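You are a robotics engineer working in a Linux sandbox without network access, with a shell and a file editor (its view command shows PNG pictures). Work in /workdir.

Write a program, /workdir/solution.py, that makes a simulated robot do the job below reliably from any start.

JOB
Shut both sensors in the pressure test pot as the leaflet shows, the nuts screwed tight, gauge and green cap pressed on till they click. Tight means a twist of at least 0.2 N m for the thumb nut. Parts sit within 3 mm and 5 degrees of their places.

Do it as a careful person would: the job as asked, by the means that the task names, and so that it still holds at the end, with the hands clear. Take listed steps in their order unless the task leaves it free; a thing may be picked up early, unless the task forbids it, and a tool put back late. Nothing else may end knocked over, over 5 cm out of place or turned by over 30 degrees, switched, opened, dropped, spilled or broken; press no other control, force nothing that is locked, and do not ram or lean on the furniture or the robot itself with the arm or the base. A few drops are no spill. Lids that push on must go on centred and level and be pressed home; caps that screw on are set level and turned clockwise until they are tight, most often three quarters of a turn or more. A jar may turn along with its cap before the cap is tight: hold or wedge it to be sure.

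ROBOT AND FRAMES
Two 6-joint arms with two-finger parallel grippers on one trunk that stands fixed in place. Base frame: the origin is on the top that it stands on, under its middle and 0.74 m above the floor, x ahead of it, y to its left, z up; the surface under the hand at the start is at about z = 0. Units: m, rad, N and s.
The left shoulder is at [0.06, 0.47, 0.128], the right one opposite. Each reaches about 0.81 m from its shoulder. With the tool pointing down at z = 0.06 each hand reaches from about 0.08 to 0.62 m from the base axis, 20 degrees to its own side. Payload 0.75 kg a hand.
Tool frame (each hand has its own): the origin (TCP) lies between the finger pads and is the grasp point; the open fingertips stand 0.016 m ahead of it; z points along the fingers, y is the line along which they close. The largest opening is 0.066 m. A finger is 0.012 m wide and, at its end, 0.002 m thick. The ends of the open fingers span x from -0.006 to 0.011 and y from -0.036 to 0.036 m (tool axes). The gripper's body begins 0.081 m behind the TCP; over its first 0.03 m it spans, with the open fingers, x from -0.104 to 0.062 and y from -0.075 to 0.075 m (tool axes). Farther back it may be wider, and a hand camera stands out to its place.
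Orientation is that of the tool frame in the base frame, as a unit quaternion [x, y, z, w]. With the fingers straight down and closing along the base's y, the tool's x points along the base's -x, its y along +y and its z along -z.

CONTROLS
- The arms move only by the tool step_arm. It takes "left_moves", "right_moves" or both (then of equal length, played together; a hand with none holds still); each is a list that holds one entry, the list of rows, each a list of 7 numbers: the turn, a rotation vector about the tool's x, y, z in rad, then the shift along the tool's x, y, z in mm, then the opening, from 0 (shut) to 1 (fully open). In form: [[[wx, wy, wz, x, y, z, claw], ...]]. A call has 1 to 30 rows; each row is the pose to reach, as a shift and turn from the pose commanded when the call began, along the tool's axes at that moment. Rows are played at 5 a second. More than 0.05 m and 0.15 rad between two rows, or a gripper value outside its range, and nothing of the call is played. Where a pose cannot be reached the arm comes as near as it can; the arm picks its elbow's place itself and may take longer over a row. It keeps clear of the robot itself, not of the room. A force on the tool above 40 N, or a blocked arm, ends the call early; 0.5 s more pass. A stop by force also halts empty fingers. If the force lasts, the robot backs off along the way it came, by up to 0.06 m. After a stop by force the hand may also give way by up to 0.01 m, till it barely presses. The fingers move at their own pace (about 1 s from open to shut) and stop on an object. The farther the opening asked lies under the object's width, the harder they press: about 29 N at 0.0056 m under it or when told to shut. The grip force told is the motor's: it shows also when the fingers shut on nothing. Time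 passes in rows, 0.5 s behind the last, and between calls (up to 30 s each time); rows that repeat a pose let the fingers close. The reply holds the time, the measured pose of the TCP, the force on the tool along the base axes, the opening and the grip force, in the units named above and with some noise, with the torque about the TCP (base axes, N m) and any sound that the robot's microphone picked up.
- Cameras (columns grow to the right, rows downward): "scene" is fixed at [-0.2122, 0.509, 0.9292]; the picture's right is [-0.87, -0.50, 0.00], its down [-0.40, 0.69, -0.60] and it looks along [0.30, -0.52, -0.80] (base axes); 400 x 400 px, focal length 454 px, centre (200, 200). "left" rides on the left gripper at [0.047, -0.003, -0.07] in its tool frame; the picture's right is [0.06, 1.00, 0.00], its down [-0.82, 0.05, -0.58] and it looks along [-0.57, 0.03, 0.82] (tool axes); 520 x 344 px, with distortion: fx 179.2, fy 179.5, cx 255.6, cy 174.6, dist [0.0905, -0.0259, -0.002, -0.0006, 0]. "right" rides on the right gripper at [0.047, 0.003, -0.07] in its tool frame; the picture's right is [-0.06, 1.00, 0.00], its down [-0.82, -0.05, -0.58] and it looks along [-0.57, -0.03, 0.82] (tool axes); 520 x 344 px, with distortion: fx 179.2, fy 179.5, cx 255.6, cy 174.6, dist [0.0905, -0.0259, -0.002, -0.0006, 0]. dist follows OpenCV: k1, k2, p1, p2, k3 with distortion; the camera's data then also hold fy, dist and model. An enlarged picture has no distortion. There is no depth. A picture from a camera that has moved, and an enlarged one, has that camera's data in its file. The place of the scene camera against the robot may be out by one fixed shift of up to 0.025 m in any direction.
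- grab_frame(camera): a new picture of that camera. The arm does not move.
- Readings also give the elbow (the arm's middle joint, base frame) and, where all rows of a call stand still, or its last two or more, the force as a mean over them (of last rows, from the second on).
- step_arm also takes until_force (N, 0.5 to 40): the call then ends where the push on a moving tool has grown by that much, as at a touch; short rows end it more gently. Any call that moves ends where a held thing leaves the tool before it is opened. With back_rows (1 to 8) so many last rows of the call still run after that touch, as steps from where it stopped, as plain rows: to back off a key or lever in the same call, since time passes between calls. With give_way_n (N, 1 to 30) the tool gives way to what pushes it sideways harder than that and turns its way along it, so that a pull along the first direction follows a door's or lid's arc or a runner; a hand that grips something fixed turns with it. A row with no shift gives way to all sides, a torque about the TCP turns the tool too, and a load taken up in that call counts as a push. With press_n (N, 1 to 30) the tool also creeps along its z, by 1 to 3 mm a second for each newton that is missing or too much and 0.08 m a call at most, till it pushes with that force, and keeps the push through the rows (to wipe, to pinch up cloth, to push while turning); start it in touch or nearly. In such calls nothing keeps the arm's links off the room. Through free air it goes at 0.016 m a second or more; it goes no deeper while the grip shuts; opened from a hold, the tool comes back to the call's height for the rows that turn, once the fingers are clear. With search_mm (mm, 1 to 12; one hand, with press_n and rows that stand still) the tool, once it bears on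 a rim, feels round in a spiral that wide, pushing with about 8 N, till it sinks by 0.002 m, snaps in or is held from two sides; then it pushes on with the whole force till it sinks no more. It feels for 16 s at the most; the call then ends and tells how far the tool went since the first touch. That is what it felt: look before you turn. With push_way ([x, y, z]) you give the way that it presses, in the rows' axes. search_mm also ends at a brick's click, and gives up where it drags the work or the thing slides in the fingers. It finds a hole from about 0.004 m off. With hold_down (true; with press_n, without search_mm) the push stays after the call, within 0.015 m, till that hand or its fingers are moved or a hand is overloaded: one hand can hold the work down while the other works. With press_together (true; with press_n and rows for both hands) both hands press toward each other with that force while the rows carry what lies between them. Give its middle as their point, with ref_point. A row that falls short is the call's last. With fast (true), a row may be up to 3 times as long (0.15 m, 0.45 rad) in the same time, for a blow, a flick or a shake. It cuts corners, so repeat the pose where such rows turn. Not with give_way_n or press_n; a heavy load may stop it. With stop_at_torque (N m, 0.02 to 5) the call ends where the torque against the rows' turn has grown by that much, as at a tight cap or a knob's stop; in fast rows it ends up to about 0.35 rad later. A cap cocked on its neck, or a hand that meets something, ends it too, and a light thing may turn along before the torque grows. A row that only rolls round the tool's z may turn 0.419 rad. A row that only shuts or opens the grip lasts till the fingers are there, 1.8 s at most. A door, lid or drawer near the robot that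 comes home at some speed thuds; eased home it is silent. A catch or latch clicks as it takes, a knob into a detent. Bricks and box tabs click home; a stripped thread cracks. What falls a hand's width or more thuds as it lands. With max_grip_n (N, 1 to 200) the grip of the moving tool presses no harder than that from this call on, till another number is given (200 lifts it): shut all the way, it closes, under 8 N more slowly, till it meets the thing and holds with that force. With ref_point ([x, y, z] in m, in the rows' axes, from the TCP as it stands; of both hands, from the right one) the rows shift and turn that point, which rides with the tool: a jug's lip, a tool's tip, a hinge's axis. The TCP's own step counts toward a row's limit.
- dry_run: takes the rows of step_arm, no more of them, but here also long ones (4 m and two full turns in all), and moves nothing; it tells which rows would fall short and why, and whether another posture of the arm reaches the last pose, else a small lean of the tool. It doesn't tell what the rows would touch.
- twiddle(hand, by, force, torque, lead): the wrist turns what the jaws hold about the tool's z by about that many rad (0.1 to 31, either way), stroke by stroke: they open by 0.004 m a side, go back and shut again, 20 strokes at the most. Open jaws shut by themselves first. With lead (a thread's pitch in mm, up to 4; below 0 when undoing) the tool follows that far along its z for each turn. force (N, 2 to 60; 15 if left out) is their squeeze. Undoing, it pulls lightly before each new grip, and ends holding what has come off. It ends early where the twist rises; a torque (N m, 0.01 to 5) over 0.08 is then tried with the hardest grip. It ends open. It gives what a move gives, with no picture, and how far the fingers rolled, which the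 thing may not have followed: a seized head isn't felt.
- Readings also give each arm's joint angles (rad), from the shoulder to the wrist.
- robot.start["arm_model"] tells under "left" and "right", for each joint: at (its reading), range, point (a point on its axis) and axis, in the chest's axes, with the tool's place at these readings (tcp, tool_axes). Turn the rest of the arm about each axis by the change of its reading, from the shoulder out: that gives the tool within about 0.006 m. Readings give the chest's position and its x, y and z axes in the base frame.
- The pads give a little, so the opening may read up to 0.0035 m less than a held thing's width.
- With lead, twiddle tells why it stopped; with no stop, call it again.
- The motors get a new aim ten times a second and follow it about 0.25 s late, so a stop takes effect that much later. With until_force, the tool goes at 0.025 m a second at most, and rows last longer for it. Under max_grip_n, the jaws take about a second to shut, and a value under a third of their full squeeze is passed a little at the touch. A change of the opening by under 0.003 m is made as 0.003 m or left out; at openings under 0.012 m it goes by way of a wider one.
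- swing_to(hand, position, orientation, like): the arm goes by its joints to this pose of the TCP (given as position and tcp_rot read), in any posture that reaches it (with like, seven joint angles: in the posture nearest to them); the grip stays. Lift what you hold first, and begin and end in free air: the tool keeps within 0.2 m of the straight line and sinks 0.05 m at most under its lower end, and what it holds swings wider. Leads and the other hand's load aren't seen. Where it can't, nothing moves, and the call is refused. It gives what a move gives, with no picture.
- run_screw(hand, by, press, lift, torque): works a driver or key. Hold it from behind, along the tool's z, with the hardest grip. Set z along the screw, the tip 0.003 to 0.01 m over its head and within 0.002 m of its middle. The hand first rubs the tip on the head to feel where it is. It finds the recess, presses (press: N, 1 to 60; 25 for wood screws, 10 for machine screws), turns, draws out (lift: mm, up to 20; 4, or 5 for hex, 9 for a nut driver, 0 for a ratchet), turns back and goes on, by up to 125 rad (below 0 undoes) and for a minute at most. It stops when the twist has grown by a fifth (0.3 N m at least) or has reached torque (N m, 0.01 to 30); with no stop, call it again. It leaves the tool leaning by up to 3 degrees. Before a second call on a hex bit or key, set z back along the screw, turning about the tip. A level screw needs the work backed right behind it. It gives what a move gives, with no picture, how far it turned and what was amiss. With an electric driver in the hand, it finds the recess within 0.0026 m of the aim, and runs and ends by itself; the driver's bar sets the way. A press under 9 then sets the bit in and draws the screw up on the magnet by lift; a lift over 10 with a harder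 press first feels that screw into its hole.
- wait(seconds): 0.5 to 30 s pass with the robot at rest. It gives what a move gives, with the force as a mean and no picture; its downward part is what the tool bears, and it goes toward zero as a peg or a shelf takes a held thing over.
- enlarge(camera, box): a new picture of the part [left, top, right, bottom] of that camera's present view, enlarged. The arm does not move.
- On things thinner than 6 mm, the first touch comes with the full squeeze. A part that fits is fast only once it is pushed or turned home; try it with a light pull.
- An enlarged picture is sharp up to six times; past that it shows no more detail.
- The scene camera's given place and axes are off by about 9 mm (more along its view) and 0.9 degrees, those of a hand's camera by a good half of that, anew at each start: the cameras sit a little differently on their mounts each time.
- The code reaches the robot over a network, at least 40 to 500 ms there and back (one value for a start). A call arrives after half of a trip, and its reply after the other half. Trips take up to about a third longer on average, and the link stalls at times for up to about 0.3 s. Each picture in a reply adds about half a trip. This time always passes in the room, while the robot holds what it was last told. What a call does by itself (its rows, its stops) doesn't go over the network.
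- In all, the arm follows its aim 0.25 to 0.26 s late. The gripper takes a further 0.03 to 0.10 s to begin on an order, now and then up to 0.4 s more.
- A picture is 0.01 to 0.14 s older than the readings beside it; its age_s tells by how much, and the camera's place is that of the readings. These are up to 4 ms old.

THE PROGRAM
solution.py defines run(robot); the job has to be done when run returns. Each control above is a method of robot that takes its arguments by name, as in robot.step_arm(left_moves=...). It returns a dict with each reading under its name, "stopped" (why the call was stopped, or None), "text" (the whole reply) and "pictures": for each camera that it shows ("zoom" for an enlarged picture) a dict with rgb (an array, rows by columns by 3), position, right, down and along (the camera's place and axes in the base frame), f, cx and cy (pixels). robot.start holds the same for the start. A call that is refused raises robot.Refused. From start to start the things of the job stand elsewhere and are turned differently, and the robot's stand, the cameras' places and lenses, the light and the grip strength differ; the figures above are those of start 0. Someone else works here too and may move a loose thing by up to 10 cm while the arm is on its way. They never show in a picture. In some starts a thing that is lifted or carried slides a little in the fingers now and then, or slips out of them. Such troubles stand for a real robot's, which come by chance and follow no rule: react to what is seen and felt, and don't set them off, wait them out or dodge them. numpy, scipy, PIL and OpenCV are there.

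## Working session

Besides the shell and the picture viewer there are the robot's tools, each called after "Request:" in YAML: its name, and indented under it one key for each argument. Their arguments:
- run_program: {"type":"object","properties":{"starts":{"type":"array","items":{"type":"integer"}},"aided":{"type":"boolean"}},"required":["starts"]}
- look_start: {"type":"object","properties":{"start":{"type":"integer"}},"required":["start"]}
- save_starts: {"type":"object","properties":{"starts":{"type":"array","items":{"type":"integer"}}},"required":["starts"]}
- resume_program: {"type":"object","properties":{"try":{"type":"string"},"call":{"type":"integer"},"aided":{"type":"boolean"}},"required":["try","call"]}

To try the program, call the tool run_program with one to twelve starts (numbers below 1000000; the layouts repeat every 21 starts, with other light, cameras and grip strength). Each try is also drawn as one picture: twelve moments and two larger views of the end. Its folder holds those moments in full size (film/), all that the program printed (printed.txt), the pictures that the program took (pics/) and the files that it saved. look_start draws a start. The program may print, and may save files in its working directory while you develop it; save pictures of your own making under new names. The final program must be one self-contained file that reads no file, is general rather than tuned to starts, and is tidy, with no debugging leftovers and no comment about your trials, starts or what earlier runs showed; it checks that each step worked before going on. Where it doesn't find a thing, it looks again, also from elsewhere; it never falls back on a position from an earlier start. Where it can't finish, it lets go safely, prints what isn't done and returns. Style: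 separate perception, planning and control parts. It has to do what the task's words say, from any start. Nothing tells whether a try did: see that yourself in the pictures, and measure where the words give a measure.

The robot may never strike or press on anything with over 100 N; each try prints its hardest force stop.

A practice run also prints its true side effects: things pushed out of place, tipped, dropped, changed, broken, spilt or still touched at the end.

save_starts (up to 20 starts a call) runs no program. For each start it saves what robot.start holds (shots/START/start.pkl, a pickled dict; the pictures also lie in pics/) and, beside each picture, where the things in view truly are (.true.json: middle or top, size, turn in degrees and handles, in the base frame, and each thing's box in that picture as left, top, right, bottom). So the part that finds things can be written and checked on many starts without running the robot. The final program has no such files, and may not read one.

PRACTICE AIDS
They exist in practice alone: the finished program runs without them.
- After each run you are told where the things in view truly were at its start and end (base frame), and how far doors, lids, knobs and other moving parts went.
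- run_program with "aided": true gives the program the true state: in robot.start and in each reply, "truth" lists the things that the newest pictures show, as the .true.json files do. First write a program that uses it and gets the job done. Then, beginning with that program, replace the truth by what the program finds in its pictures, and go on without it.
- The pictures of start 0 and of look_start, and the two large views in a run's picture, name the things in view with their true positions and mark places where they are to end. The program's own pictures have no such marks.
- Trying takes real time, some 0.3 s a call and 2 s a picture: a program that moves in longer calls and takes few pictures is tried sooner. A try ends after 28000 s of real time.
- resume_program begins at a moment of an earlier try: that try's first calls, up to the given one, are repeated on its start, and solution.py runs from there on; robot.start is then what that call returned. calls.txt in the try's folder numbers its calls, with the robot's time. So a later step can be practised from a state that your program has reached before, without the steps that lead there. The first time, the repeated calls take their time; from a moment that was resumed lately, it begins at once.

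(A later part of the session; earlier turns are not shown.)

```bash
cd /workdir && cat src/c_perception.py
```

```text
# ======================================================================
# Perception: one joint estimate of the parts' poses and of the arms' and
# cameras' own errors, corrected by fitting outlines to pictures.
# ======================================================================

def spread(rotation, position):
    """Six standard deviations from degrees and mm, each given as one number or three."""
    return np.r_[np.ones(3) * rotation * DEG, np.ones(3) * position]


def read_pose(reading, hand):
    return pose(np.array(reading[hand + '_position']) * 1000,
                Rotation.from_quat(reading[hand + '_tcp_rot']).as_matrix())


def picture_pose(picture):
    axes = np.c_[picture['right'], picture['down'], picture['along']]
    return pose(np.array(picture['position']) * 1000, Rotation.from_matrix(axes).as_matrix())


class Belief:
    """A Kalman filter over a tree of frames: hands, cameras and parts."""

    JOINT_DOUBT = np.r_[np.full(6, 3.0 * DEG), np.array([0.0, 0.5, 0.5, 0.3, 0.5, 0.0]) * DEG + 1e-6]
    SLACK = spread(0.1, 0.4)
    MOUNT_DOUBT = {'scene': spread(1.0, 15), 'left': spread(0.7, 6), 'right': spread(0.7, 6)}

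    def __init__(self, start):
        self.mean, self.slots, self.parents, self.cov = {}, {}, {}, np.zeros((0, 0))
        self.chains, self.joints, self.mounts, self.openings = {}, {}, {}, {}
        self.parts, self.cache = {}, {}
        chest = pose(np.array(start['chest position']) * 1000,
                     Rotation.from_matrix(np.array(start['chest axes']).T).as_matrix())
        for hand in HANDS:
            self.chains[hand] = Chain(start['arm_model'][hand], chest)
            self.enter(hand + ' joints', np.zeros(12), self.JOINT_DOUBT)
            self.enter(hand, np.eye(4), self.SLACK)
            self.joints[hand] = self.chains[hand].home
        self.sense(start)
        for camera, doubt in self.MOUNT_DOUBT.items():
            mount = picture_pose(start['pictures'][camera])
            if camera in HANDS:
                mount = inverse(self.chains[camera].forward(self.joints[camera])[0]) @ mount
            self.mounts[camera] = mount
            self.enter(camera + ' camera', mount, doubt, camera if camera in HANDS else None)

    def enter(self, name, mean, doubt, parent=None):
        """Sets a frame anew, independent of all else."""
        if name not in self.slots:
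            self.slots[name] = slice(len(self.cov), len(self.cov) + len(doubt))
            self.cov = np.pad(self.cov, (0, len(doubt)))
        slot = self.slots[name]
        self.cov[slot, :] = self.cov[:, slot] = 0
        self.cov[slot, slot] = np.diag(doubt ** 2)
        self.mean[name], self.parents[name] = mean, parent

    def put(self, name, T, doubt, parent=None):
        self.enter(name, T, doubt, parent)
        self.parts[name] = SHAPES[kind_of(name)]

    def loosen(self, name, doubt):
        slot = self.slots[name]
        self.cov[slot, slot] += np.diag(doubt ** 2)

    def attach(self, name, parent):
        """From now on the part moves with another frame; it stays where it is."""
        self.mean[name], rows = self.relative(parent, name)
        self.parents[name] = parent
        slot = self.slots[name]
        self.cov[slot, :] = rows @ self.cov
        self.cov[:, slot] = self.cov @ rows.T

    def sense(self, reading):
        """Takes in the arms' readings."""
        for hand in HANDS:
            q = np.array(reading[hand + '_joint angles'])[Chain.JOINTS]
            T, J, _ = self.chains[hand].forward(q)
            weights = np.r_[np.full(3, 1 / 6e-4), np.full(3, 1 / 0.04)]
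            miss = step_of(inverse(T) @ read_pose(reading, hand))
            rows = np.vstack([J * weights[:, None], np.eye(6) / 4e-4])
            self.move_joints(hand, q + np.linalg.lstsq(rows, np.r_[miss * weights, np.zeros(6)], rcond=None)[0])
            self.openings[hand] = reading[hand + '_gripper_width'] * 1000

    def move_joints(self, hand, q):
        """What the arm's error had beyond its model fades as the arm moves on."""
        kept = np.exp(-length(q - self.joints[hand]) / 0.5)
        slot = self.slots[hand]
        self.joints[hand] = q
        self.mean[hand] = step_pose(kept * step_of(self.mean[hand]))
        self.cov[slot, :] *= kept
        self.cov[:, slot] *= kept
        self.cov[slot, slot] += np.diag((1 - kept ** 2) * self.SLACK ** 2)

    def arm(self, hand, q):
        """The tool's true pose at the readings q, its Jacobian by the arm's errors, and the joints' places."""
        errors = self.mean[hand + ' joints']
        key = q.tobytes() + errors.tobytes()
        if self.cache.get(hand, (None,))[0] != key:
            T, J, _ = self.chains[hand].forward(q)
            levers = -T[2, :3] @ J[3:] / 400
            T, J, pivots = self.chains[hand].forward(q + errors[:6] + errors[6:] * levers)
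            self.cache[hand] = key, (T, np.c_[J, J * levers], pivots)
        return self.cache[hand][1]

    def joints_for(self, hand, T, near=None):
        """The readings at which the tool is truly at T, or None."""
        chain = self.chains[hand]
        q = chain.solve(T) if near is None else near
        for _ in range(3):
            if q is not None:
                q = chain.refine(chain.forward(q)[0] @ inverse(self.tool_at(hand, q)) @ T, q)
        return q

    def tool_at(self, hand, q):
        return self.arm(hand, q)[0] @ self.mean[hand]

    def where(self, name):
        if name in HANDS:
            return self.tool_at(name, self.joints[name])
        return np.eye(4) if name is None else self.where(self.parents[name]) @ self.mean[name]

    def jacobian(self, name):
        """How the frame steps, in its own axes, with each entry of the state."""
        J = np.zeros((6, len(self.cov)))
        if name is not None:
            if name in HANDS:
                J[:, self.slots[name + ' joints']] = self.arm(name, self.joints[name])[1]
            else:
                J = self.jacobian(self.parents[name])
            J = adjoint(inverse(self.mean[name])) @ J
            J[:, self.slots[name]] += np.eye(6)
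        return J

    def between(self, base, name):
        return inverse(self.where(base)) @ self.where(name)

    def relative(self, base, name):
        T = self.between(base, name)
        return T, self.jacobian(name) - adjoint(inverse(T)) @ self.jacobian(base)

    def doubt(self, base, name):
        """The standard deviations of one frame against another."""
        J = self.relative(base, name)[1]
        return np.sqrt(np.diag(J @ self.cov @ J.T))

    def corrected(self, mean, change):
        self.mean = {name: value + change[self.slots[name]] if value.ndim == 1
                     else value @ step_pose(change[self.slots[name]]) for name, value in mean.items()}

    def learn(self, J, miss, doubt):
        """Takes in that J times the state's error is `miss`, give or take `doubt`."""
        gain = self.cov @ J.T @ np.linalg.inv(J @ self.cov @ J.T + np.diag(doubt ** 2))
        self.corrected(self.mean, gain @ miss)
        self.cov -= gain @ J @ self.cov
        self.cov = (self.cov + self.cov.T) / 2

    def tie(self, camera, name, doubt):
        """Takes in that the part is within `doubt` of the line of sight on which it is believed to be."""
        T, J = self.relative(camera, name)
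        across = np.linalg.svd((T[:3, :3].T @ T[:3, 3])[None])[2][1:]
        self.learn(across @ J[3:], np.zeros(2), np.full(2, doubt))

    def limbs(self, hand, q):
        """Poses and shapes of an arm, without its gripper."""
        pivots = self.arm(hand, q)[2]
        shoulder, elbow, wrist = pivots[[1, 2, 4]]
        return [link(shoulder * (1, 1, 0), shoulder + 35 * UP, 62), link(shoulder, elbow, 48), link(elbow, wrist, 36)]

    def arm_bodies(self, hand, q=None):
        q = self.joints[hand] if q is None else q
        return [(self.tool_at(hand, q), shape) for shape in gripper(round(self.openings[hand]))] + self.limbs(hand, q)

    def carried_by(self, frame):
        return [name for name in self.parts if self.parents[name] == frame]

    def blockers(self):
        """Poses and shapes of all that may hide a part from a camera."""
        bodies = [(self.where(name), shape) for name, shape in self.parts.items()] + MAST
        return bodies + [body for hand in HANDS for body in self.arm_bodies(hand)]


class View:
    """An undistorted picture, made ready for finding edges."""

    def __init__(self, belief, camera, picture):
        self.camera, self.frame = camera, camera + ' camera'
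        self.f, self.centre = picture['f'], np.array([picture['cx'], picture['cy']]) - 0.5
        self.size = np.array(picture['rgb'].shape[1::-1])
        self.colour = cv2.GaussianBlur(picture['rgb'].astype(np.float32), (0, 0), 0.7)
        logs = np.log(self.colour + 12)
        self.tone = np.dstack([logs.mean(axis=2), logs[..., 0] - logs[..., 1], logs[..., 2] - logs[..., 1]])
        if camera in HANDS:
            tool = picture_pose(picture) @ inverse(belief.mounts[camera])
            q = belief.chains[camera].refine(tool, belief.joints[camera])
            belief.move_joints(camera, belief.joints[camera] if q is None else q)
        self.joints, self.openings = dict(belief.joints), dict(belief.openings)

    def pixels(self, points):
        return points[..., :2] / np.maximum(points[..., 2:], 1e-3) * self.f + self.centre

    def rays(self, pixels):
        return np.c_[(pixels - self.centre) / self.f, np.ones(len(pixels))]

    def holds(self, pixels, border=3):
        return np.all((pixels > border) & (pixels < self.size - 1 - border), axis=-1)


def sample(image, pixels):
    pixels = pixels.astype(np.float32)
    return cv2.remap(image, pixels[..., 0], pixels[..., 1], cv2.INTER_LINEAR, borderMode=cv2.BORDER_REPLICATE)


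def cast(bodies, camera, rays):
    """For each ray of the camera: the depth, the skin and the solid that it meets first."""
    depth, skin, met = np.full(len(rays), np.inf), np.zeros(len(rays), int), np.zeros(len(rays), np.int64)
    directions = unit(rays)
    for T, shape in bodies:
        A = inverse(T) @ camera
        eye, middle = A[:3, 3], A[:3, :3].T @ (shape.middle - A[:3, 3])
        ahead = np.maximum(directions @ middle, 0)
        near = np.nonzero(middle @ middle - ahead ** 2 < shape.radius ** 2)[0]
        if not len(near):
            continue
        local = rays[near] @ A[:3, :3].T
        for solid in shape.solids:
            with np.errstate(divide='ignore', invalid='ignore'):
                t, on_top = solid.hit(eye, local)
            first = t < depth[near]
            which = near[first]
            depth[which], met[which] = t[first], id(solid)
            skin[which] = np.where(on_top[first], SKIN_NUMBER[solid.top], SKIN_NUMBER[solid.skin])
    return depth, skin, met


class Outline:
    """The points of a shape at which the view should show an edge, and the contrast due there."""

    SPACING = 6.0

    def __init__(self, view, camera, T, shape, bodies):
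        self.view = view
        A = inverse(camera) @ T
        eye = inverse(A)[:3, 3]
        spacing = self.SPACING * max(length(eye - shape.middle), 60) / view.f
        edges = [solid.edges(eye, min(spacing, shape.radius / 4)) for solid in shape.solids]
        owners = np.concatenate([np.full(len(e[0]), id(solid), np.int64) for e, solid in zip(edges, shape.solids)])
        self.points, self.tangents = (np.vstack(column) for column in zip(*edges))
        self.marks = np.concatenate([np.full(len(e[0]), solid.aside) for e, solid in zip(edges, shape.solids)])
        self.weights = np.zeros((len(self.points), 4))
        self.project(A)
        owners = owners[self.keep((self.local[:, 2] > 15) & view.holds(self.pixels))]
        count = len(owners)
        sides = np.vstack([self.pixels - 0.25 * self.normals, self.pixels + 0.25 * self.normals])
        depth, skin, met = (column.reshape(2, count) for column in cast(bodies, camera, view.rays(sides)))
        before, after = SKIN_WEIGHTS[skin]
        self.weights = np.c_[after[:, :3] - before[:, :3], np.maximum(before[:, 3], after[:, 3])]
        own = met == owners
        self.outward = own[0] * 1.0 - own[1]
        stepped = (skin[0] != skin[1]) | ((np.minimum(depth, 1e6).max(axis=0) > self.local[:, 2] + 8)
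                                          & (self.weights[:, 3] > 0.5))
        kept = own.any(axis=0) & stepped & (depth.min(axis=0) > self.local[:, 2] - 3.2) & self.weights.any(axis=1)
        self.outward = self.outward[self.keep(kept)]

    def __len__(self):
        return len(self.points)

    def keep(self, which):
        for name in ('points', 'tangents', 'marks', 'weights', 'local', 'pixels', 'normals'):
            setattr(self, name, getattr(self, name)[which])
        return which

    def project(self, A):
        """Sees the points with the shape at A in the camera's frame."""
        self.A, self.local = A, apply(A, self.points)
        self.pixels = self.view.pixels(self.local)
        along = unit(self.view.pixels(apply(A, self.points + 0.01 * self.tangents)) - self.pixels)
        self.normals = np.c_[-along[:, 1], along[:, 0]]

    def slopes(self, directions):
        """How far the pixels move along these directions with a step of the shape."""
        z = self.local[:, 2:]
        g = np.c_[directions, -(directions * self.local[:, :2]).sum(axis=1, keepdims=True) / z] * self.view.f / z
        g = g @ self.A[:3, :3]
        return np.c_[np.cross(self.points, g), g]

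    def contrast(self, steps):
        return np.einsum('ntc,nc->nt', steps, self.weights[:, :3]) + np.abs(steps[..., 0]) * self.weights[:, 3:]

    def best_shift(self, cov):
        """The likeliest shift in the picture, of those that the covariance allows."""
        reach = 3.5 * np.sqrt(np.diag(cov)) + 1
        pitch = max(1.0, reach.max() / 20)
        shifts = np.stack(np.meshgrid(*[np.arange(-r, r + pitch, pitch) for r in reach]), axis=-1).reshape(-1, 2)
        tone = cv2.GaussianBlur(self.view.tone, (0, 0), 0.7 * pitch)
        pixels, across = self.pixels[:, None] + shifts, 1.2 * pitch * self.normals[:, None]
        votes = np.clip(self.contrast(sample(tone, pixels + across) - sample(tone, pixels - across)), -0.1, 0.3)
        unlikely = np.einsum('ni,ij,nj->n', shifts, np.linalg.inv(cov + np.eye(2)), shifts)
        return shifts[np.argmax(votes.mean(axis=0) - 0.002 * unlikely)]

    def offsets(self, reach):
        """How far along its normal each point has its edge, and whether it has one."""
        t = np.arange(-np.ceil(reach) - 1.5, np.ceil(reach) + 1.6, 0.5)
        line = self.pixels[:, None] + t[:, None] * self.normals[:, None]
        along = (self.normals[:, ::-1] * (1, -1))[:, None]
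        tone, colour = (sum(sample(image, line + k * along) for k in (-1, 0, 1)) / 3
                        for image in (self.view.tone, self.view.colour))
        t, rows = t[2:-2], np.arange(len(self))
        contrast = self.contrast(tone[:, 4:] - tone[:, :-4])
        slope = np.linalg.norm(colour[:, 3:-1] - colour[:, 1:-3], axis=2)
        rough = np.argmax(contrast * np.exp(-0.5 * (t / reach) ** 2), axis=1)
        peak = np.clip(np.argmax(slope * (np.abs(np.arange(len(t)) - rough[:, None]) <= 2), axis=1), 1, len(t) - 2)
        a, b, c = (slope[rows, peak + k] for k in (-1, 0, 1))
        offsets = t[peak] + 0.25 * np.clip((a - c) / np.minimum(a - 2 * b + c, -1e-6), -2, 2)
        return offsets, (contrast[rows, rough] > 0.06) & (b > 1.5) & (b >= a) & (b >= c)


class Fit:
    """Fits a shape to a view, searching as far as it may be off unless it is known to be `near`.

    The belief changes only with accept()."""

    FLOOR = np.diag(spread(0.08, 0.08) ** 2)

    def __init__(self, belief, view, name, shape=None, near=False):
        self.belief, self.view, self.name, self.near = belief, view, name, near
        self.shape = shape or belief.parts[name]
        self.share, self.marked, self.count, self.surprise = 0.0, 0.0, 0, 0.0
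        self.mean = belief.mean
        J = belief.relative(view.frame, name)[1]
        self.prior = J @ belief.cov @ J.T + np.diag(spread(1e-3, 1e-3) ** 2)
        self.gain = belief.cov @ J.T @ np.linalg.inv(self.prior)
        self.step = np.zeros(6)
        self.run()
        belief.mean = self.mean

    def trace(self):
        belief = self.belief
        T = belief.where(self.name)
        bodies = belief.blockers() if self.name in belief.parts else [(T, self.shape)]
        return Outline(self.view, belief.where(self.view.frame), T, self.shape, bodies)

    def take(self, step):
        self.step = step
        self.belief.corrected(self.mean, self.gain @ step)
        return self.belief.between(self.view.frame, self.name)

    def run(self):
        outline = self.trace()
        if len(outline) < 8:
            return
        flow = np.array([outline.slopes(np.tile(axis, (len(outline), 1))).mean(axis=0) for axis in np.eye(2)])
        cov, rest = flow @ self.prior @ flow.T, self.prior
        if np.trace(cov) > 1.5 and not self.near:
            gain = self.prior @ flow.T @ np.linalg.inv(cov + np.eye(2) * max(0.5, np.trace(cov) / 400))
            self.take(gain @ outline.best_shift(cov))
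            rest = self.prior - gain @ flow @ self.prior
            outline = self.trace()
        if len(outline) < 8:
            return
        G = outline.slopes(outline.normals)
        reach = np.clip(2.5 * np.sqrt(np.einsum('ni,ij,nj->n', G, rest, G).mean()), 3, 4 if self.near else 16)
        while reach > 2:
            outline.project(self.take(self.improve(outline, reach)))
            reach *= 0.65
        outline = self.trace()
        self.count = len(outline)
        if self.count < 8:
            return
        for _ in range(2):
            outline.project(self.take(self.improve(outline, 2.0)))
        self.outline = outline
        self.share = float(np.mean(self.agreeing))
        self.marked = (self.agreeing & outline.marks).sum() / max(outline.marks.sum(), 12)
        self.surprise = float(self.softened()[0] @ np.linalg.solve(self.prior, self.softened()[0]))

    def improve(self, outline, reach):
        """One robust least-squares step. The seventh unknown is how much larger than life edges look."""
        offsets, found = outline.offsets(reach)
        G = np.c_[outline.slopes(outline.normals), outline.outward]
        target = offsets + G[:, :6] @ self.step
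        swell = np.hypot(0.15, 0.08 * self.view.f / outline.local[:, 2].mean())
        prior = np.pad(np.linalg.inv(self.prior), (0, 1))
        x, scale = np.r_[self.step, 0.0], reach / 2.5
        for _ in range(6):
            weights = found / (1 + ((target - G @ x) / scale) ** 2) ** 2 / (0.75 * scale) ** 2
            H, b = G.T @ (G * weights[:, None]), G.T @ (weights * target)
            H[6, 6] += 1 / swell ** 2
            x = np.linalg.solve(H + prior, b)
        self.information = H[:6, :6] - np.outer(H[:6, 6], H[6, :6]) / H[6, 6]
        self.pull = b[:6] - H[:6, 6] * b[6] / H[6, 6]
        self.agreeing = found & (np.abs(target - G @ x) < max(0.8, 3 * swell))
        return x[:6]

    def softened(self):
        """The step and its covariance, allowing for a model that is not quite exact."""
        soften = np.linalg.inv(np.eye(6) + self.information @ self.FLOOR)
        cov = np.linalg.inv(np.linalg.inv(self.prior) + soften @ self.information)
        return cov @ soften @ self.pull, cov

    def accept(self):
        step, cov = self.softened()
        self.take(step)
        belief = self.belief
        belief.cov -= self.gain @ (self.prior - cov) @ self.gain.T
        belief.cov = (belief.cov + belief.cov.T) / 2


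class Eyes:
    """Takes pictures and keeps the belief true to them."""

    SHARES = {'base': 0.4, 'gauge': 0.35, 'holder': 0.4, 'sensor': 0.4, 'leaflet': 0.4, 'nut': 0.45, 'cap': 0.45}

    def __init__(self, robot, belief):
        self.robot, self.belief = robot, belief
        self.lenses = robot.start['pictures']
        self.denied = set()

    def box(self, camera, points):
        """The part of the camera's picture that shows these points."""
        lens = self.lenses[camera]
        size = np.array(lens['rgb'].shape[1::-1], float)
        local = apply(inverse(self.belief.where(camera + ' camera')), points)
        xy = local[:, :2] / np.maximum(local[:, 2:], 10)
        k1, k2 = lens.get('dist', (0, 0))[:2]
        r2 = np.minimum((xy ** 2).sum(axis=1, keepdims=True), 2.0)
        pixels = np.clip(xy * (1 + k1 * r2 + k2 * r2 ** 2) * lens['f'] + (lens['cx'], lens['cy']), 0, size)
        low, high = pixels.min(axis=0), pixels.max(axis=0)
        half = size / 2 * np.clip(((high - low + 16) / size).max(), 1 / 5, 1)
        middle = np.clip((low + high) / 2, half, size - half)
        return np.round(np.r_[middle - half, middle + half]).astype(int).tolist()

    def view(self, camera, points=None):
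        """A picture of these points, or of all that the camera sees."""
        box = [0, 0, *self.lenses[camera]['rgb'].shape[1::-1]] if points is None else self.box(camera, points)
        return View(self.belief, camera, self.robot.enlarge(camera=camera, box=box)['pictures']['zoom'])

    def good(self, fit):
        return fit.count >= 12 and fit.share >= self.SHARES.get(kind_of(fit.name), 0.55) and fit.surprise < 30

    def confirm(self, view, name, near=False):
        """Whether the view shows the part where it is believed to be; if so, that is learnt from."""
        fit = Fit(self.belief, view, name, near=near)
        if self.good(fit):
            fit.accept()
            self.denied.discard(name)
        elif fit.count >= 25 and fit.share < 0.15:
            self.denied.add(name)
        return self.good(fit)

    def follow(self, view, name, doubt):
        """As confirm, but the part may have moved by `doubt`."""
        if self.confirm(view, name):
            return True
        cov = self.belief.cov.copy()
        self.belief.loosen(name, doubt)
        if self.confirm(view, name):
            return True
        self.belief.cov = cov
        return False

    def look(self, camera, *names):
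        """Takes a picture of these parts and tells which parts it shows."""
        belief = self.belief
        view = self.view(camera, np.vstack([apply(belief.where(name), belief.parts[name].points) for name in names]))
        seen = set()
        for name in sorted(belief.parts, key=lambda name: name not in names):
            if name not in names:
                found = name != 'leaflet' and self.confirm(view, name)
            else:
                found = self.follow(view, name, spread(5, 4) if belief.parents[name] else spread((0, 0, 6), (6, 6, 0)))
            if found:
                seen.add(name)
        return seen

    def measure_fingers(self, hand):
        """Learns how the camera sits on the hand from where it sees the fingers."""
        opening = self.belief.openings[hand]
        shape = Shape(finger(1, opening), finger(-1, opening))
        view = self.view(hand, apply(self.belief.where(hand), shape.points[shape.points[:, 2] > -20]))
        for _ in range(2):
            fit = Fit(self.belief, view, hand, shape)
            if fit.share > 0.35:
                fit.accept()
```

```bash
cd /workdir && cat src/d_finder.py
```

```text
# ======================================================================
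# Perception: finding parts on the table by their colour and footprint.
# ======================================================================

# Each colour's range against the table: lightness, red against green, blue against green.
COLOURS = {
    'table': ((-0.5, -0.035, -0.05), (0.4, 0.04, 0.04)),
    'grey': ((-0.65, -0.09, 0.055), (1, 0.02, 0.25)),
    'white': ((0.02, -0.09, 0.055), (1, 0.02, 0.25)),
    'black': ((-3, -0.12, -0.1), (-0.62, 0.13, 0.28)),
    'red': ((-2, 0.5, -0.25), (0.5, 2, 0.3)),
    'blue': ((-2, -2, 0.35), (0.6, -0.25, 2)),
    'green': ((-2, -2, -2), (0.4, -0.25, -0.1)),
    'yellow': ((-2, -0.05, -2), (0.8, 0.4, -0.3)),
    'glass': ((-0.8, -0.33, 0.0), (0.3, -0.055, 0.17)),
    'wood': ((-1.1, 0.08, -0.3), (0.3, 0.27, 0.0)),
}


class Footprint:
    """How a part looks from above: a patch of colour at a height, with none of it beyond `margin`.

    `size` is a ring's two radii, or a rectangle's two sides if it has `yaws`. Its
    `marks` are spots of a skin that tell how it is turned. It is sought up to `slant` from straight down."""

    CELL = 2.5

    def __init__(self, colour, height, size, margin, yaws=0, marks=None, slant=50):
        self.colour, self.height, self.marks, self.slant = colour, height, marks, slant
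        self.yaws = np.arange(max(yaws, 1)) * np.pi / max(yaws, 1)
        extent = int(((np.hypot(*size) / 2 if yaws else size[1]) + margin + 12) / self.CELL)
        x, y = np.meshgrid(*[np.arange(-extent, extent + 1) * self.CELL] * 2)
        self.stencils = []
        for yaw in self.yaws:
            if yaws:
                beyond = np.maximum(np.abs(x * np.cos(yaw) + y * np.sin(yaw)) - size[0] / 2,
                                    np.abs(y * np.cos(yaw) - x * np.sin(yaw)) - size[1] / 2)
            else:
                beyond = np.maximum(np.hypot(x, y) - size[1], size[0] - np.hypot(x, y))
            masks = beyond <= 0, (beyond > margin) & (beyond < margin + 9)
            self.stencils.append([(mask / mask.sum()).astype(np.float32) for mask in masks])


FOOTPRINTS = {
    'base': Footprint('grey', 14, (-1, 72), 5, marks=('brass', [INLET + 20 * UP])),
    'lid': Footprint('blue', 13, (16, 71), 5, marks=('hole', [rod + 13.2 * UP for rod in RODS])),
    'barrel': Footprint('glass', 45, (38, 54), 26),
    'upper seal': Footprint('red', 6, (45.5, 54), 4),
    'lower seal': Footprint('black', 12, (45.5, 52.5), 4),
    'cradle': Footprint('yellow', 14, (74, 42), 6, yaws=18),
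    'gauge': Footprint('white', 48, (-1, 21), 3, slant=42),
    'sensor': Footprint('black', 27, (62, 12), 6, yaws=18, slant=35),
    'nut': Footprint('yellow', 10, (4, 12), 6, slant=42),
    'cap': Footprint('green', 9, (-1, 6), 6, slant=42),
}
FEET = {'lower seal': 9.0, 'gauge': 5.0, 'sensor': 4.0}
STOCK = ['base', 'lid', 'upper seal', 'lower seal', 'cradle', 'barrel', 'gauge', 'sensor 1', 'sensor 2',
         'nut 1', 'nut 2', 'nut 3', 'cap']


class Overlook:
    """What a whole picture shows of the table."""

    RANGE = 420.0
    COARSE = 4

    def __init__(self, belief, view):
        self.view, self.camera = view, belief.where(view.frame)
        self.height = self.camera[2, 3]
        tone = view.tone[::self.COARSE, ::self.COARSE]
        rows, columns = np.indices(tone.shape[:2])
        rays = view.rays(np.c_[columns.ravel(), rows.ravel()] * float(self.COARSE))
        depth = cast(belief.blockers(), self.camera, rays)[0]
        rays = rays @ self.camera[:3, :3].T
        ground = self.camera[:3, 3] - rays * self.height / np.minimum(rays[:, 2:], -1e-3)
        near = np.isinf(depth) & (np.abs(ground[:, :2] - (180, 0)) < (200, 420)).all(axis=1)
        self.table = np.median(tone.reshape(-1, 3)[near if near.sum() > 200 else np.isinf(depth)], axis=0)
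        tops = np.where(np.isinf(depth), 0, self.height + rays[:, 2] * np.minimum(depth, 1e4))
        tops = cv2.dilate(tops.reshape(rows.shape).astype(np.float32), np.ones((3, 3)))
        self.tops = cv2.resize(tops, tuple(view.size), interpolation=cv2.INTER_NEAREST)

    def mask(self, colour):
        low, high = COLOURS[colour]
        return np.all((self.view.tone > self.table + low) & (self.view.tone < self.table + high), axis=2)

    def read(self, image, points):
        """The image at these points, and whether nothing known hides them."""
        local = apply(inverse(self.camera), points)
        pixels = self.view.pixels(local)
        shown = (local[..., 2] > 20) & self.view.holds(pixels, 1) & (sample(self.tops, pixels) <= points[..., 2] + 1)
        return sample(image.astype(np.float32), pixels) * shown, shown.astype(np.float32)

    def is_steep(self, points, slant):
        """Whether these points are seen within `slant` degrees of straight down."""
        return np.linalg.norm(points[..., :2] - self.camera[:2, 3], axis=-1) < np.tan(slant * DEG) * self.height

    def candidates(self, footprint, foot):
        """The poses at which the picture best matches a footprint, with their scores."""
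        steps = np.arange(-self.RANGE, self.RANGE, footprint.CELL)
        x, y = np.meshgrid(steps, steps)
        points = np.dstack([x + self.camera[0, 3], y + self.camera[1, 3], np.full_like(x, footprint.height)])
        coloured, shown = self.read(self.mask(footprint.colour), points)
        ground = self.read(self.mask('table') | (self.mask('wood') & bool(foot)), points)[0]
        scores = []
        for patch, border in footprint.stencils:
            inside, seen, outside, bare, rim = (
                cv2.filter2D(image, -1, stencil, borderType=cv2.BORDER_CONSTANT) for image, stencil in
                ((coloured, patch), (shown, patch), (coloured, border), (ground, border), (shown, border)))
            scores.append((inside / np.maximum(seen, 0.7) - outside / np.maximum(rim, 0.3))
                          * (rim > 0.4) * (bare > 0.45 * rim))
        best = np.max(scores, axis=0) * self.is_steep(points, footprint.slant)
        peaks = np.argwhere((best > 0.35) & (best == cv2.dilate(best, np.ones((9, 9)))))
        found = [(best[i, j], pose((*points[i, j, :2], foot))
                  @ turn(z=footprint.yaws[np.argmax([score[i, j] for score in scores])])) for i, j in peaks]
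        return sorted(found, key=lambda candidate: -candidate[0])[:5]

    def turned_to_marks(self, T, skin, spots):
        """The pose turned so that the spots fall where the picture shows that skin best, or None."""
        poses = [T @ turn(z=angle) for angle in np.radians(np.arange(0, 360, 1.5))]
        strength = (self.view.tone - self.table) @ SKIN_WEIGHTS[SKIN_NUMBER[skin], :3]
        pixels = self.view.pixels(np.array([apply(inverse(self.camera) @ turned, spots) for turned in poses]))
        shown = self.view.holds(pixels) & (sample(self.tops, pixels) <= 1)
        values = sample(cv2.GaussianBlur(strength, (0, 0), 0.8), pixels)
        if shown.mean() < 0.4:
            return None
        scores = ((values - np.median(values[shown])) * shown).sum(axis=1) / len(spots)
        return poses[np.argmax(scores)] if scores.max() > 0.2 else None

    def leaflet_votes(self, poses):
        """How well the leaflet's white face, with table around it, fits each of these poses."""
        face = [(x, -97 + 131 * up, 265 * up) for x in np.linspace(-195, 195, 7) for up in (0.05, 0.3, 0.6, 0.9)]
        around = [(x, -115, 0) for x in np.linspace(-195, 195, 7)]
        around += [(x, -97 + 131 * up, 265 * up) for x in (-228, 228) for up in (0.05, 0.2, 0.4, 0.6)]
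        points = np.einsum('nij,kj->nki', poses[:, :3, :3], face + around) + poses[:, None, :3, 3]
        white, table, free = self.mask('grey'), self.mask('table'), self.tops < 1
        images = (1.5 * white - 1.5 * table - 0.5) * free, (1.2 * table - 0.8 * white) * free
        return np.concatenate([self.read(images[0], some[:, :len(face)])[0].sum(axis=1)
                               + self.read(images[1], some[:, len(face):])[0].sum(axis=1)
                               for some in np.array_split(points, len(points) // 20000 + 1)])


class Finder:
    """Enters parts into the belief when they are first seen, and drops those that other views deny."""

    def __init__(self, belief, eyes):
        self.belief, self.eyes = belief, eyes
        self.votes = {}
        self.first_doubts = belief.cov.copy()

    def missing(self, names=STOCK):
        return [name for name in names if name not in self.belief.parts or self.votes[name] < 2]

    def distrust(self, name):
        """From now on the part counts as missing until it is seen again."""
        self.votes[name] = min(self.votes.get(name, 0), 1)
        self.eyes.denied.discard(name)

    def take_stock(self, view, names=STOCK):
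        """Checks the parts that are known against a whole picture, and seeks those that are not."""
        belief, overlook = self.belief, Overlook(self.belief, view)
        for name in [name for name in STOCK if name in belief.parts]:
            fit = Fit(belief, view, name)
            if self.eyes.good(fit):
                fit.accept()
                self.votes[name] += 1
            elif fit.count >= 20 and fit.share < 0.3 and overlook.is_steep(belief.where(name)[:3, 3], 45) and name in names:
                self.votes[name] -= 1
                if self.votes[name] <= 0:
                    del belief.parts[name]
        overlook = Overlook(belief, view)
        for name in names:
            if name not in belief.parts and (kind_of(name) != 'sensor' or 'holder' in belief.parts):
                if self.seek(overlook, name):
                    self.votes[name] = 1
                    overlook = Overlook(belief, view)
        if 'gauge' in belief.parts and 'holder' not in belief.parts:
            self.seek_holder(overlook)

    def review(self, views):
        """Goes through the pictures again from the present estimate: large first corrections leave errors."""
        belief = self.belief
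        belief.cov = np.pad(self.first_doubts, (0, len(belief.cov) - len(self.first_doubts)))
        for name in belief.parts:
            T, foot = belief.where(name), FEET.get(kind_of(name), 0.0)
            upright = pose((*T[:2, 3], foot if T[2, 3] > foot - 6 else 0.0)) @ turn(z=bearing(T[:3, 0]))
            belief.put(name, upright, spread((0.2, 0.2, 3), (10, 10, 0.4)))
        for view in self.recalled(views):
            for name in sorted(belief.parts, key=lambda name: -self.votes[name]):
                self.eyes.confirm(view, name, near=True)

    def recalled(self, views):
        """These pictures, each with the arms believed to stand as they did then."""
        belief = self.belief
        joints, openings = dict(belief.joints), belief.openings
        for view in views + [None]:
            for hand in HANDS:
                belief.move_joints(hand, (view.joints if view else joints)[hand])
            belief.openings = dict(view.openings) if view else openings
            if view:
                yield view

    def seek(self, overlook, name):
        belief, footprint = self.belief, FOOTPRINTS[kind_of(name)]
        for _, T in overlook.candidates(footprint, FEET.get(kind_of(name), 0.0)):
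            if self.try_at(overlook, name, T, footprint) and self.has_room(name):
                return self.eyes.confirm(overlook.view, name) or not belief.parts.pop(name)
            belief.parts.pop(name, None)
        return False

    def has_room(self, name):
        """Whether the part is apart from the robot and from the other parts."""
        belief, T = self.belief, self.belief.where(name)
        others = [other for other in belief.parts if other not in (name, 'holder', 'leaflet')]
        bodies = MAST + [belief.limbs(hand, belief.joints[hand])[0] for hand in HANDS]
        bodies += [(belief.where(other), belief.parts[other]) for other in others]
        return all(gap_between(T, belief.parts[name], *body, 1.0) > -2 for body in bodies)

    def try_at(self, overlook, name, T, footprint):
        """Enters the part at about T if its outline is there."""
        belief, view = self.belief, overlook.view
        doubt = spread((0.2, 0.2, 5), (30, 30, 4 if T[2, 3] else 0.4))
        for slack in (5.0, 2.0):
            belief.put(name, T, doubt)
            cov = belief.cov.copy()
            belief.tie(view.frame, name, slack)
            fit = Fit(belief, view, name)
            T = T @ step_pose(fit.step * (0, 0, 1, 1, 1, 0))
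            belief.cov = cov
            if footprint.marks and slack > 2:
                T = overlook.turned_to_marks(T, *footprint.marks)
            if T is None or fit.count < 12:
                return False
        if not self.eyes.good(fit) or (footprint.marks and fit.marked < 0.4):
            return False
        belief.put(name, T, doubt)
        belief.tie(view.frame, name, 2.0)
        return True

    def seek_holder(self, overlook):
        """Enters the wooden holder and the sensors, which stand in it beside the gauge."""
        belief = self.belief
        backs = [(x - 46, y, 29) for x in (-57, -47, -15, -5) for y in (-17, 17)]
        T = overlook.turned_to_marks(belief.where('gauge'), 'black', backs)
        if T is None or not overlook.is_steep(T[:3, 3], 42):
            return
        places = {'holder': shift(-46, 0, -5), 'sensor 1': shift(-77, 17, -1), 'sensor 2': shift(-77, -17, -1)}
        for name, place in places.items():
            belief.put(name, inverse(belief.where('gauge')) @ T @ place, spread((0.2, 0.2, 3), (1.5, 3, 1)), 'gauge')
            belief.attach(name, None)
        found = all(self.eyes.confirm(overlook.view, name) for name in ('sensor 1', 'sensor 2'))
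        for name in places:
            self.votes[name] = 1
            if not found:
                del belief.parts[name]

    def place_leaflet(self, views):
        """Enters the leaflet where these pictures agree that it is; the last one shows it best."""
        grid = itertools.product(np.arange(-330, 640, 25), np.arange(-300, 301, 25), np.radians(np.arange(-40, 41, 10)))
        steps = np.array([(x, y, yaw + np.copysign(np.pi / 2, 150 - x)) for x, y, yaw in grid if abs(x - 150) > 220])
        overlooks = [Overlook(self.belief, view) for view in self.recalled(views)]
        for _ in range(2):
            poses = np.array([shift(x, y) @ turn(z=yaw) for x, y, yaw in steps])
            votes = sum(overlook.leaflet_votes(poses) for overlook in overlooks)
            steps = steps[np.argmax(votes)] + list(itertools.product(
                np.arange(-24, 25, 6), np.arange(-40, 41, 10), np.radians(np.arange(-10, 11, 2))))
        if votes.max() > 15:
            self.belief.put('leaflet', poses[np.argmax(votes)], spread((0.3, 0.3, 3), (25, 8, 1)))
            self.eyes.confirm(views[-1], 'leaflet')
```

```bash
cd /workdir && cat src/e_planning.py src/f_control.py
```

```text
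# ======================================================================
# Planning: grasps, viewpoints and paths that keep clear of everything.
# ======================================================================

DOWN = turn(y=np.pi)


class Trouble(Exception):
    """A step cannot go on as planned."""


class Room:
    """All that one arm has to keep clear of."""

    FAR = 40.0

    def __init__(self, belief, hand, ignore=(), reserved=()):
        self.belief, self.hand, self.chain = belief, hand, belief.chains[hand]
        carried = belief.carried_by(hand)
        self.load = [(belief.mean[name], belief.parts[name]) for name in carried]
        self.things = [(belief.where(name), shape) for name, shape in belief.parts.items()
                       if name not in carried and name not in ignore]
        self.robot = MAST + list(reserved)
        if other_than(hand) not in ignore:
            self.robot += belief.arm_bodies(other_than(hand))
        self.pedestal = belief.limbs(hand, self.chain.home)[0]
        self.no_go = pose(self.chain.shoulder * (1, 1, 0)), ARM_FOOT

    def gap(self, T, shape, bodies):
        gap = min(self.FAR, apply(T, shape.points)[:, 2].min())
        for B, body in bodies:
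            gap = gap_between(T, shape, B, body, gap)
        return gap

    def gaps(self, q, opening):
        """The clearances of the fingers, of the rest of the arm, and of what the hand carries."""
        T, bodies = self.belief.tool_at(self.hand, q), self.things + self.robot
        fingers, palm = gripper(round(opening))
        _, upper_arm, forearm = self.belief.limbs(self.hand, q)
        own = [self.pedestal, upper_arm]
        tips, body = (min(self.gap(T, shape, bodies + own), gap_between(self.chain.forward(q)[0], shape, *self.no_go, self.FAR))
                      for shape in (fingers, palm))
        load = min([self.gap(T @ held, shape, bodies + own) for held, shape in self.load], default=self.FAR)
        return np.array([tips, min(body, self.gap(*forearm, bodies)), load])

    def strain(self, q):
        """How awkward a posture is: near a joint's limit, stretched out, or with a straight wrist."""
        wrist = self.chain.forward(q)[2][4]
        stretch = length(wrist - self.chain.shoulder)
        margin = min(self.chain.margin(q), abs(q[4]) - 0.25)
        if margin < 0.1 or stretch > 597:
            return np.inf
        return max(0.0, 0.45 - margin) * 6 + (max(0.0, stretch - 530) / 35) ** 2

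    def cost(self, T, opening, low, high):
        """How bad it is to work between these heights over T."""
        total = 0.0
        for height in np.linspace(low, high, 2 + int(high - low) // 60):
            q = self.belief.joints_for(self.hand, shift(z=height) @ T)
            if q is None or self.strain(q) == np.inf:
                return np.inf
            fingers, arm, _ = self.gaps(q, opening)
            if fingers < 0.3 or arm < 3:
                return np.inf
            total = max(total, self.strain(q) + max(0.0, 3 - fingers) + (max(0.0, 25 - arm) / 9) ** 2)
        return total

    def sweep(self, T, opening):
        """The widest span of the wrist's roll through which the hand is clear at T."""
        q = self.belief.joints_for(self.hand, T)
        if q is None or self.strain(np.r_[q[:5], 0.0]) == np.inf:
            return 0.0, 0.0
        rolls = np.linspace(-2.7, 2.7, 19)
        clear = [np.all(self.gaps(np.r_[q[:5], roll], opening)[:2] > (0.3, 12)) for roll in rolls]
        spans = [[roll for roll, _ in group] for free, group in itertools.groupby(zip(rolls, clear), lambda x: x[1]) if free]
        widest = max(spans, key=len, default=[0.0])
        return widest[0], widest[-1]

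    def is_clear(self, path, opening, needed):
        for a, b in zip(path, path[1:]):
            count = int(np.abs(b - a) @ (500, 500, 400, 200, 250, 120) / 18) + 1
            for k in sorted(range(1, count + 1), key=lambda k: -(k & -k)):
                if np.any(self.gaps(a + (b - a) * k / count, opening) < needed):
                    return False
        return True

    def raised(self, q, height):
        """The posture with the tool lifted to this height, and drawn in as far as that takes."""
        T = self.belief.tool_at(self.hand, q)
        inward = unit((self.chain.shoulder - T[:3, 3]) * (1, 1, 0))
        for back in range(0, 200, 20):
            lifted = self.belief.joints_for(self.hand, pose(max(0, height - T[2, 3]) * UP + back * inward) @ T, q)
            if lifted is not None and self.strain(lifted) < 3:
                return lifted
        return q

    def route(self, goal, opening):
        """Joint waypoints to the goal: up, across and down, as low as is safe."""
        start = self.belief.joints[self.hand]
        ends = np.minimum(self.gaps(start, opening), self.gaps(goal, opening))
        if self.gaps(goal, opening).min() < 0:
            raise Trouble('the %s hand has no room where it has to go' % self.hand)
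        lowest = min(self.belief.tool_at(self.hand, q)[2, 3] for q in (start, goal))
        rng = np.random.default_rng(0)
        for margin in (24, 14):
            needed = np.minimum(margin, ends - 2)
            for rise in (0, 30, 60, 90, 120, 160, 200, 250):
                path = [start, self.raised(start, lowest + rise), self.raised(goal, lowest + rise), goal]
                if self.is_clear(path, opening, needed):
                    return path[1:]
        for _ in range(60):
            first, last = (self.raised(q, rng.uniform(100, 330)) for q in (start, goal))
            via = first + (last - first) * rng.uniform(0, 1, 6)
            via[[1, 2, 4]] = self.chain.home[[1, 2, 4]] + rng.normal(0, 0.3, 3)
            path = [start, first, via, last, goal]
            if self.chain.margin(via) > 0.1 and self.is_clear(path, opening, needed):
                return path[1:]
        raise Trouble('the %s hand has no clear way' % self.hand)

    def viewpoint(self, target, distances, elevations, heading=None, turns=(0, 20, -20, 40, -40)):
        """A free posture from which the hand's camera sees the target; the first choices are preferred."""
        if heading is None:
            heading = bearing(target - self.chain.shoulder)
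        eye = self.belief.mean[self.hand + ' camera'][:3, 3]
        choices = sorted(itertools.product(*map(enumerate, (distances, elevations, turns))),
                         key=lambda choice: sum(rank for rank, _ in choice))
        for (_, distance), (_, elevation), (_, swing) in choices:
            way = heading + swing * DEG
            sight = compass(way) * np.cos(elevation * DEG) - UP * np.sin(elevation * DEG)
            T = pose(target - distance * sight) @ turn(z=way) @ DOWN @ turn(y=(elevation - 72) * DEG) @ pose(-eye)
            q = self.belief.joints_for(self.hand, T)
            if q is not None and self.strain(q) < 1 and self.gaps(q, OPEN).min() >= 30:
                return q
        return None


class Handling:
    """How a kind of part is taken: the fingertips go to one of `points` and close along one of `bearings`."""

    def __init__(self, width, points, bearings=(0, 180), leans=(0, 15, -15, 30, -30), folds=24, spare=14.0,
                 slack=8.0):
        self.width, self.folds = width, folds
        self.opening, self.loose = min(OPEN, width + spare), width + min(spare, slack)
        self.styles = sorted(
            (((lean / 15) ** 2 * 0.5 + abs(point[0]) / 30 + (abs(wrap(way, 180)) / 15 if folds == 2 else 0),
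              shift(*point) @ turn(z=way * DEG) @ DOWN @ turn(y=lean * DEG) @ pose(-FINGERTIP))
             for point, way, lean in itertools.product(points, bearings, leans)), key=lambda style: style[0])

    def spins(self):
        return [turn(z=2 * np.pi * k / self.folds) for k in range(self.folds)]


HANDLING = {
    'lower seal': Handling(7.0, [(0, 49, 2.0)], leans=(0, 10, -10)),
    'cradle': Handling(4.5, [(x, y, 11) for x in (0, 6, -6) for y in (18.75, -18.75)], leans=(0, 15, -15),
                       folds=2, spare=7.5),
    'sensor': Handling(8.5, [(0, 0, 51)], (0, 180, 20, 200, -20, 160, 45, 225, -45, 135), folds=2, slack=4),
    'barrel': Handling(4.7, [(0, 47.65, 72)]),
    'upper seal': Handling(8.6, [(0, 49.7, 3.0)], leans=(0, 10, -10)),
    'lid': Handling(21.8, [(0, 0, 19)], range(0, 120, 20), folds=3),
    'nut': Handling(24.7, [(0, 0, 5)], [0]),
    'gauge': Handling(49.8, [(0, 0, 25)], [0]),
    'cap': Handling(13.4, [(0, 0, 6)], [0], (0, 15, -15, 25, -25, 35, -35, 45, -45, 55, -55, 62, -62)),
}


def plan_transfer(belief, name, place, drop, rise, hands=HANDS):
    """The best hand, its pose against the part, and the part's pose at its place; or None."""
    handling, source = HANDLING[kind_of(name)], belief.where(name)
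    spins, best, lowest = handling.spins(), None, np.inf
    for hand in hands:
        room = Room(belief, hand, ignore=(name, other_than(hand)))
        for awkwardness, style in handling.styles:
            if awkwardness >= lowest:
                break
            taking = [room.cost(source @ spin @ style, handling.opening, 0, 30) for spin in spins]
            if awkwardness + min(taking) >= lowest:
                continue
            putting = [room.cost(place @ spin @ style, handling.loose, drop, rise) for spin in spins]
            for (first, cost), (last, more) in itertools.product(zip(spins, taking), zip(spins, putting)):
                roll = wrap(bearing((place @ last)[:3, 0]) - bearing((source @ first)[:3, 0]))
                total = awkwardness + cost + more + 0.1 * abs(roll)
                if total < lowest:
                    best, lowest = (hand, first @ style, place @ last @ inverse(first)), total
    return best


# ======================================================================
# Control: moving soft joints with friction to where they are wanted.
# ======================================================================

class Friction:
    """How far a joint's aim must lead the joint before it moves, either way. Learnt while moving."""

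    SCATTER = 3e-3

    def __init__(self):
        self.state = np.c_[np.zeros(6), np.ones(6)]
        self.cov = np.tile(np.diag([0.005 ** 2, 0.35 ** 2]), (6, 1, 1))

    @staticmethod
    def usual(reach, ways):
        sag = np.array([0, -0.04 * reach, -6.0, 0, 0, 0])
        return (sag + ways * np.array([1.8, 7 + 0.022 * reach, 8.0, 3.5, 4.0, 3.0])) * 1e-3

    def lead(self, reach, ways):
        return self.state[:, 0] + self.state[:, 1] * self.usual(reach, ways)

    def forget(self, amount):
        self.cov[:, 0, 0] += amount ** 2
        self.cov[:, 1, 1] += 0.02 ** 2

    def learn(self, reach, ways, shortfall):
        rows = np.c_[np.ones(6), self.usual(reach, ways)] * (ways != 0)[:, None]
        shared = np.einsum('jab,jb->ja', self.cov, rows)
        gain = shared / ((shared * rows).sum(axis=1) + self.SCATTER ** 2)[:, None]
        self.state += gain * shortfall[:, None]
        self.state[:, 1] = np.clip(self.state[:, 1], 0.3, 2.5)
        self.cov -= gain[:, :, None] * shared[:, None, :]


class Arm:
    """Drives one arm. Rows count from the commanded pose, so that pose is kept track of."""

    GIVE = np.array([23, 3.8, 4.2, 80, 27, 80]) * 1e-6  # rad for each N mm on a joint

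    def __init__(self, robot, belief, hand):
        self.robot, self.belief, self.hand = robot, belief, hand
        self.chain, self.friction = belief.chains[hand], Friction()
        self.command = self.chain.forward(self.joints)[0]
        self.opening, self.reply, self.heard = OPEN, robot.start, ''

    @property
    def joints(self):
        return self.belief.joints[self.hand]

    @property
    def tool(self):
        return self.belief.where(self.hand)

    @property
    def width(self):
        return self.belief.openings[self.hand]

    def lead(self, q, ways=0):
        return self.friction.lead(self.reach(q), ways)

    def reach(self, q):
        return length((self.chain.forward(q)[0][:3, 3] - self.chain.shoulder)[:2])

    def joints_for(self, T, afresh=False):
        """The joints for a pose: near the present ones, or worked out afresh."""
        q = self.belief.joints_for(self.hand, T, None if afresh else self.joints)
        if q is None or self.chain.margin(q) < 0:
            raise Trouble('the %s hand cannot reach' % self.hand)
        return q

    def take(self, reply):
        self.reply = reply
        self.heard += str(reply.get('heard') or '')
        self.belief.sense(reply)

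    def anchor(self):
        """Commands the present pose outright, after which the commanded pose is known."""
        T = self.chain.forward(self.joints + self.lead(self.joints))[0]
        self.take(self.robot.swing_to(
            hand=self.hand, position=(T[:3, 3] / 1000).tolist(),
            orientation=Rotation.from_matrix(T[:3, :3]).as_quat().tolist(),
            like=np.insert(self.joints, 2, 0.0).tolist()))
        self.command = T

    def play(self, aims, **options):
        """Plays joint aims as rows; tells whether all of them ran."""
        poses = []
        for aim in aims:
            before = poses[-1] if poses else self.command
            step = step_of(inverse(before) @ self.chain.forward(aim)[0])
            count = int(max(length(step[:3]) / 0.14, length(step[3:]) / 47)) + 1
            poses += [before @ step_pose(step * (k + 1) / count) for k in range(count)]
        return self.play_poses(poses, **options)

    def play_poses(self, poses, **options):
        while poses:
            turned = [length(step_of(inverse(self.command) @ T)[:3]) > 2.8 for T in poses[:30]] + [True]
            batch, poses = poses[:turned.index(True)], poses[turned.index(True):]
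            rows = [step_of(inverse(self.command) @ T).tolist() + [self.opening / OPEN] for T in batch]
            self.take(self.robot.step_arm(**{self.hand + '_moves': [rows]}, **options))
            self.command = batch[-1]
            if self.reply['stopped']:
                self.command = self.chain.forward(self.joints)[0]
                return False
            if 'out of reach' in self.reply['text']:
                self.anchor()
                raise Trouble('the %s hand cannot reach' % self.hand)
        return True

    def follow(self, path, free=True):
        """Leads the joints along a path, each by its friction, and eases off at the end."""
        start, aims, ways, run = self.joints, [], np.zeros(6), np.zeros(6)
        for before, q in zip([start] + path[:-1], path):
            turned = (np.abs(q - before) > 1e-4) & (np.sign(q - before) != ways)
            ways, run = np.where(turned, np.sign(q - before), ways), np.where(turned, 0, run) + np.abs(q - before)
            aims += [q + self.lead(q, ways)] if aims else [before + self.lead(q, ways), q + self.lead(q, ways)]
        goal = path[-1]
        done = self.play(aims + [aims[-1], goal + self.lead(goal)])
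        self.friction.forget(1e-3 + 4e-3 * min(1.0, length(goal - start)))
        if done and free:
            self.friction.learn(self.reach(goal), ways * (run > 4e-3), goal - self.joints)
        return done

    def travel(self, waypoints, pace=35.0):
        """Goes by joint waypoints, easing in and out of each, at about `pace` mm a row."""
        path = []
        for a, b in zip([self.joints] + waypoints, waypoints):
            step = step_of(inverse(self.chain.forward(a)[0]) @ self.chain.forward(b)[0])
            count = int(1.4 * max(length(step[3:]), 270 * np.abs(b - a).max()) / pace) + 2
            if np.abs(b - a).max() > 1e-3:
                path += [a + (b - a) * (1 - np.cos(np.pi * k / count)) / 2 for k in range(1, count + 1)]
        if path and not self.follow(path):
            raise Trouble('the %s arm was stopped on its way' % self.hand)

    def go(self, goal, ignore=()):
        self.travel(Room(self.belief, self.hand, ignore).route(goal, self.width))

    def line(self, start, end, pace):
        """The joints along a straight line between two poses of the tool."""
        step = step_of(inverse(start) @ end)
        count = int(max(length(step[3:]), 200 * length(step[:3])) / pace) + 1
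        return [self.joints_for(start @ step_pose(step * k / count)) for k in range(1, count + 1)]

    def glide(self, T, pace=10.0, free=True):
        return self.follow(self.line(self.tool, T, pace), free)

    def approach(self, T, beyond=0.0, free=True):
        """Backs off and comes down to T, and on `beyond` it, dragging every joint the same way each time."""
        q = self.joints_for(T)
        rise = self.joints_for(shift(z=8) @ T) - q
        J = self.chain.forward(q)[1]
        ways = np.where(np.abs(rise) > 2e-3, np.sign(rise), np.where(T[2, :3] @ J[3:] < -50, -1, 1))
        back = ways * np.maximum(np.abs(rise), (6e-3, 10e-3, 8e-3, 7e-3, 8e-3, 10e-3))
        deeper = self.line(T, shift(z=-beyond) @ T, 3.0) if beyond else []
        return self.follow([q + back, q + back, q + back / 2, q] + deeper, free)

    def miss(self, T, point):
        """How far a point of the tool is from where it would be with the tool at T, and the angle between."""
        return apply(self.tool, point) - apply(T, point), length(step_of(inverse(T) @ self.tool)[:3])

    def settle(self, T, within, point=FINGERTIP):
        """Repeats the approach until the point is this near its aim sideways."""
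        for _ in range(7):
            if not self.approach(T):
                raise Trouble('the %s arm was stopped' % self.hand)
            offset, angle = self.miss(T, point)
            if length(offset[:2]) < within and abs(offset[2]) < 0.5 + 1.5 * within and angle < 0.004 + 0.006 * within:
                return True
        return False

    def push(self, T, force, point):
        """Aims at T and leans on from there, so that a point of the tool presses straight down."""
        q = self.joints_for(T)
        tool, J, _ = self.chain.forward(q)
        torques = J.T @ np.r_[np.cross(point, -tool[2, :3]), -tool[2, :3]] * force
        aim = q + self.lead(q, np.sign(self.joints_for(shift(z=-3) @ T) - q)) + self.GIVE * torques
        step = step_of(inverse(self.command) @ self.chain.forward(aim)[0])
        return self.play_poses([self.command @ step_pose(step * min(1, k / 4)) for k in range(1, 6)])

    def relax(self):
        """Stops pressing on whatever the tool touches."""
        self.play([self.joints + self.lead(self.joints)] * 2)

    def roll(self, angle, pace=0.41, about=(0, 0, 0), **options):
        """Lets the fingers reach their opening, then turns the tool about its axis or one beside it."""
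        count = int(abs(angle) / pace) + 1
        return self.play_poses([self.command @ pose(about) @ turn(z=angle * k / count) @ inverse(pose(about))
                                for k in range(count + 1)], **options)

    def set_opening(self, opening, **options):
        if opening != self.opening:
            self.opening = opening
            self.play_poses([self.command], **options)
```

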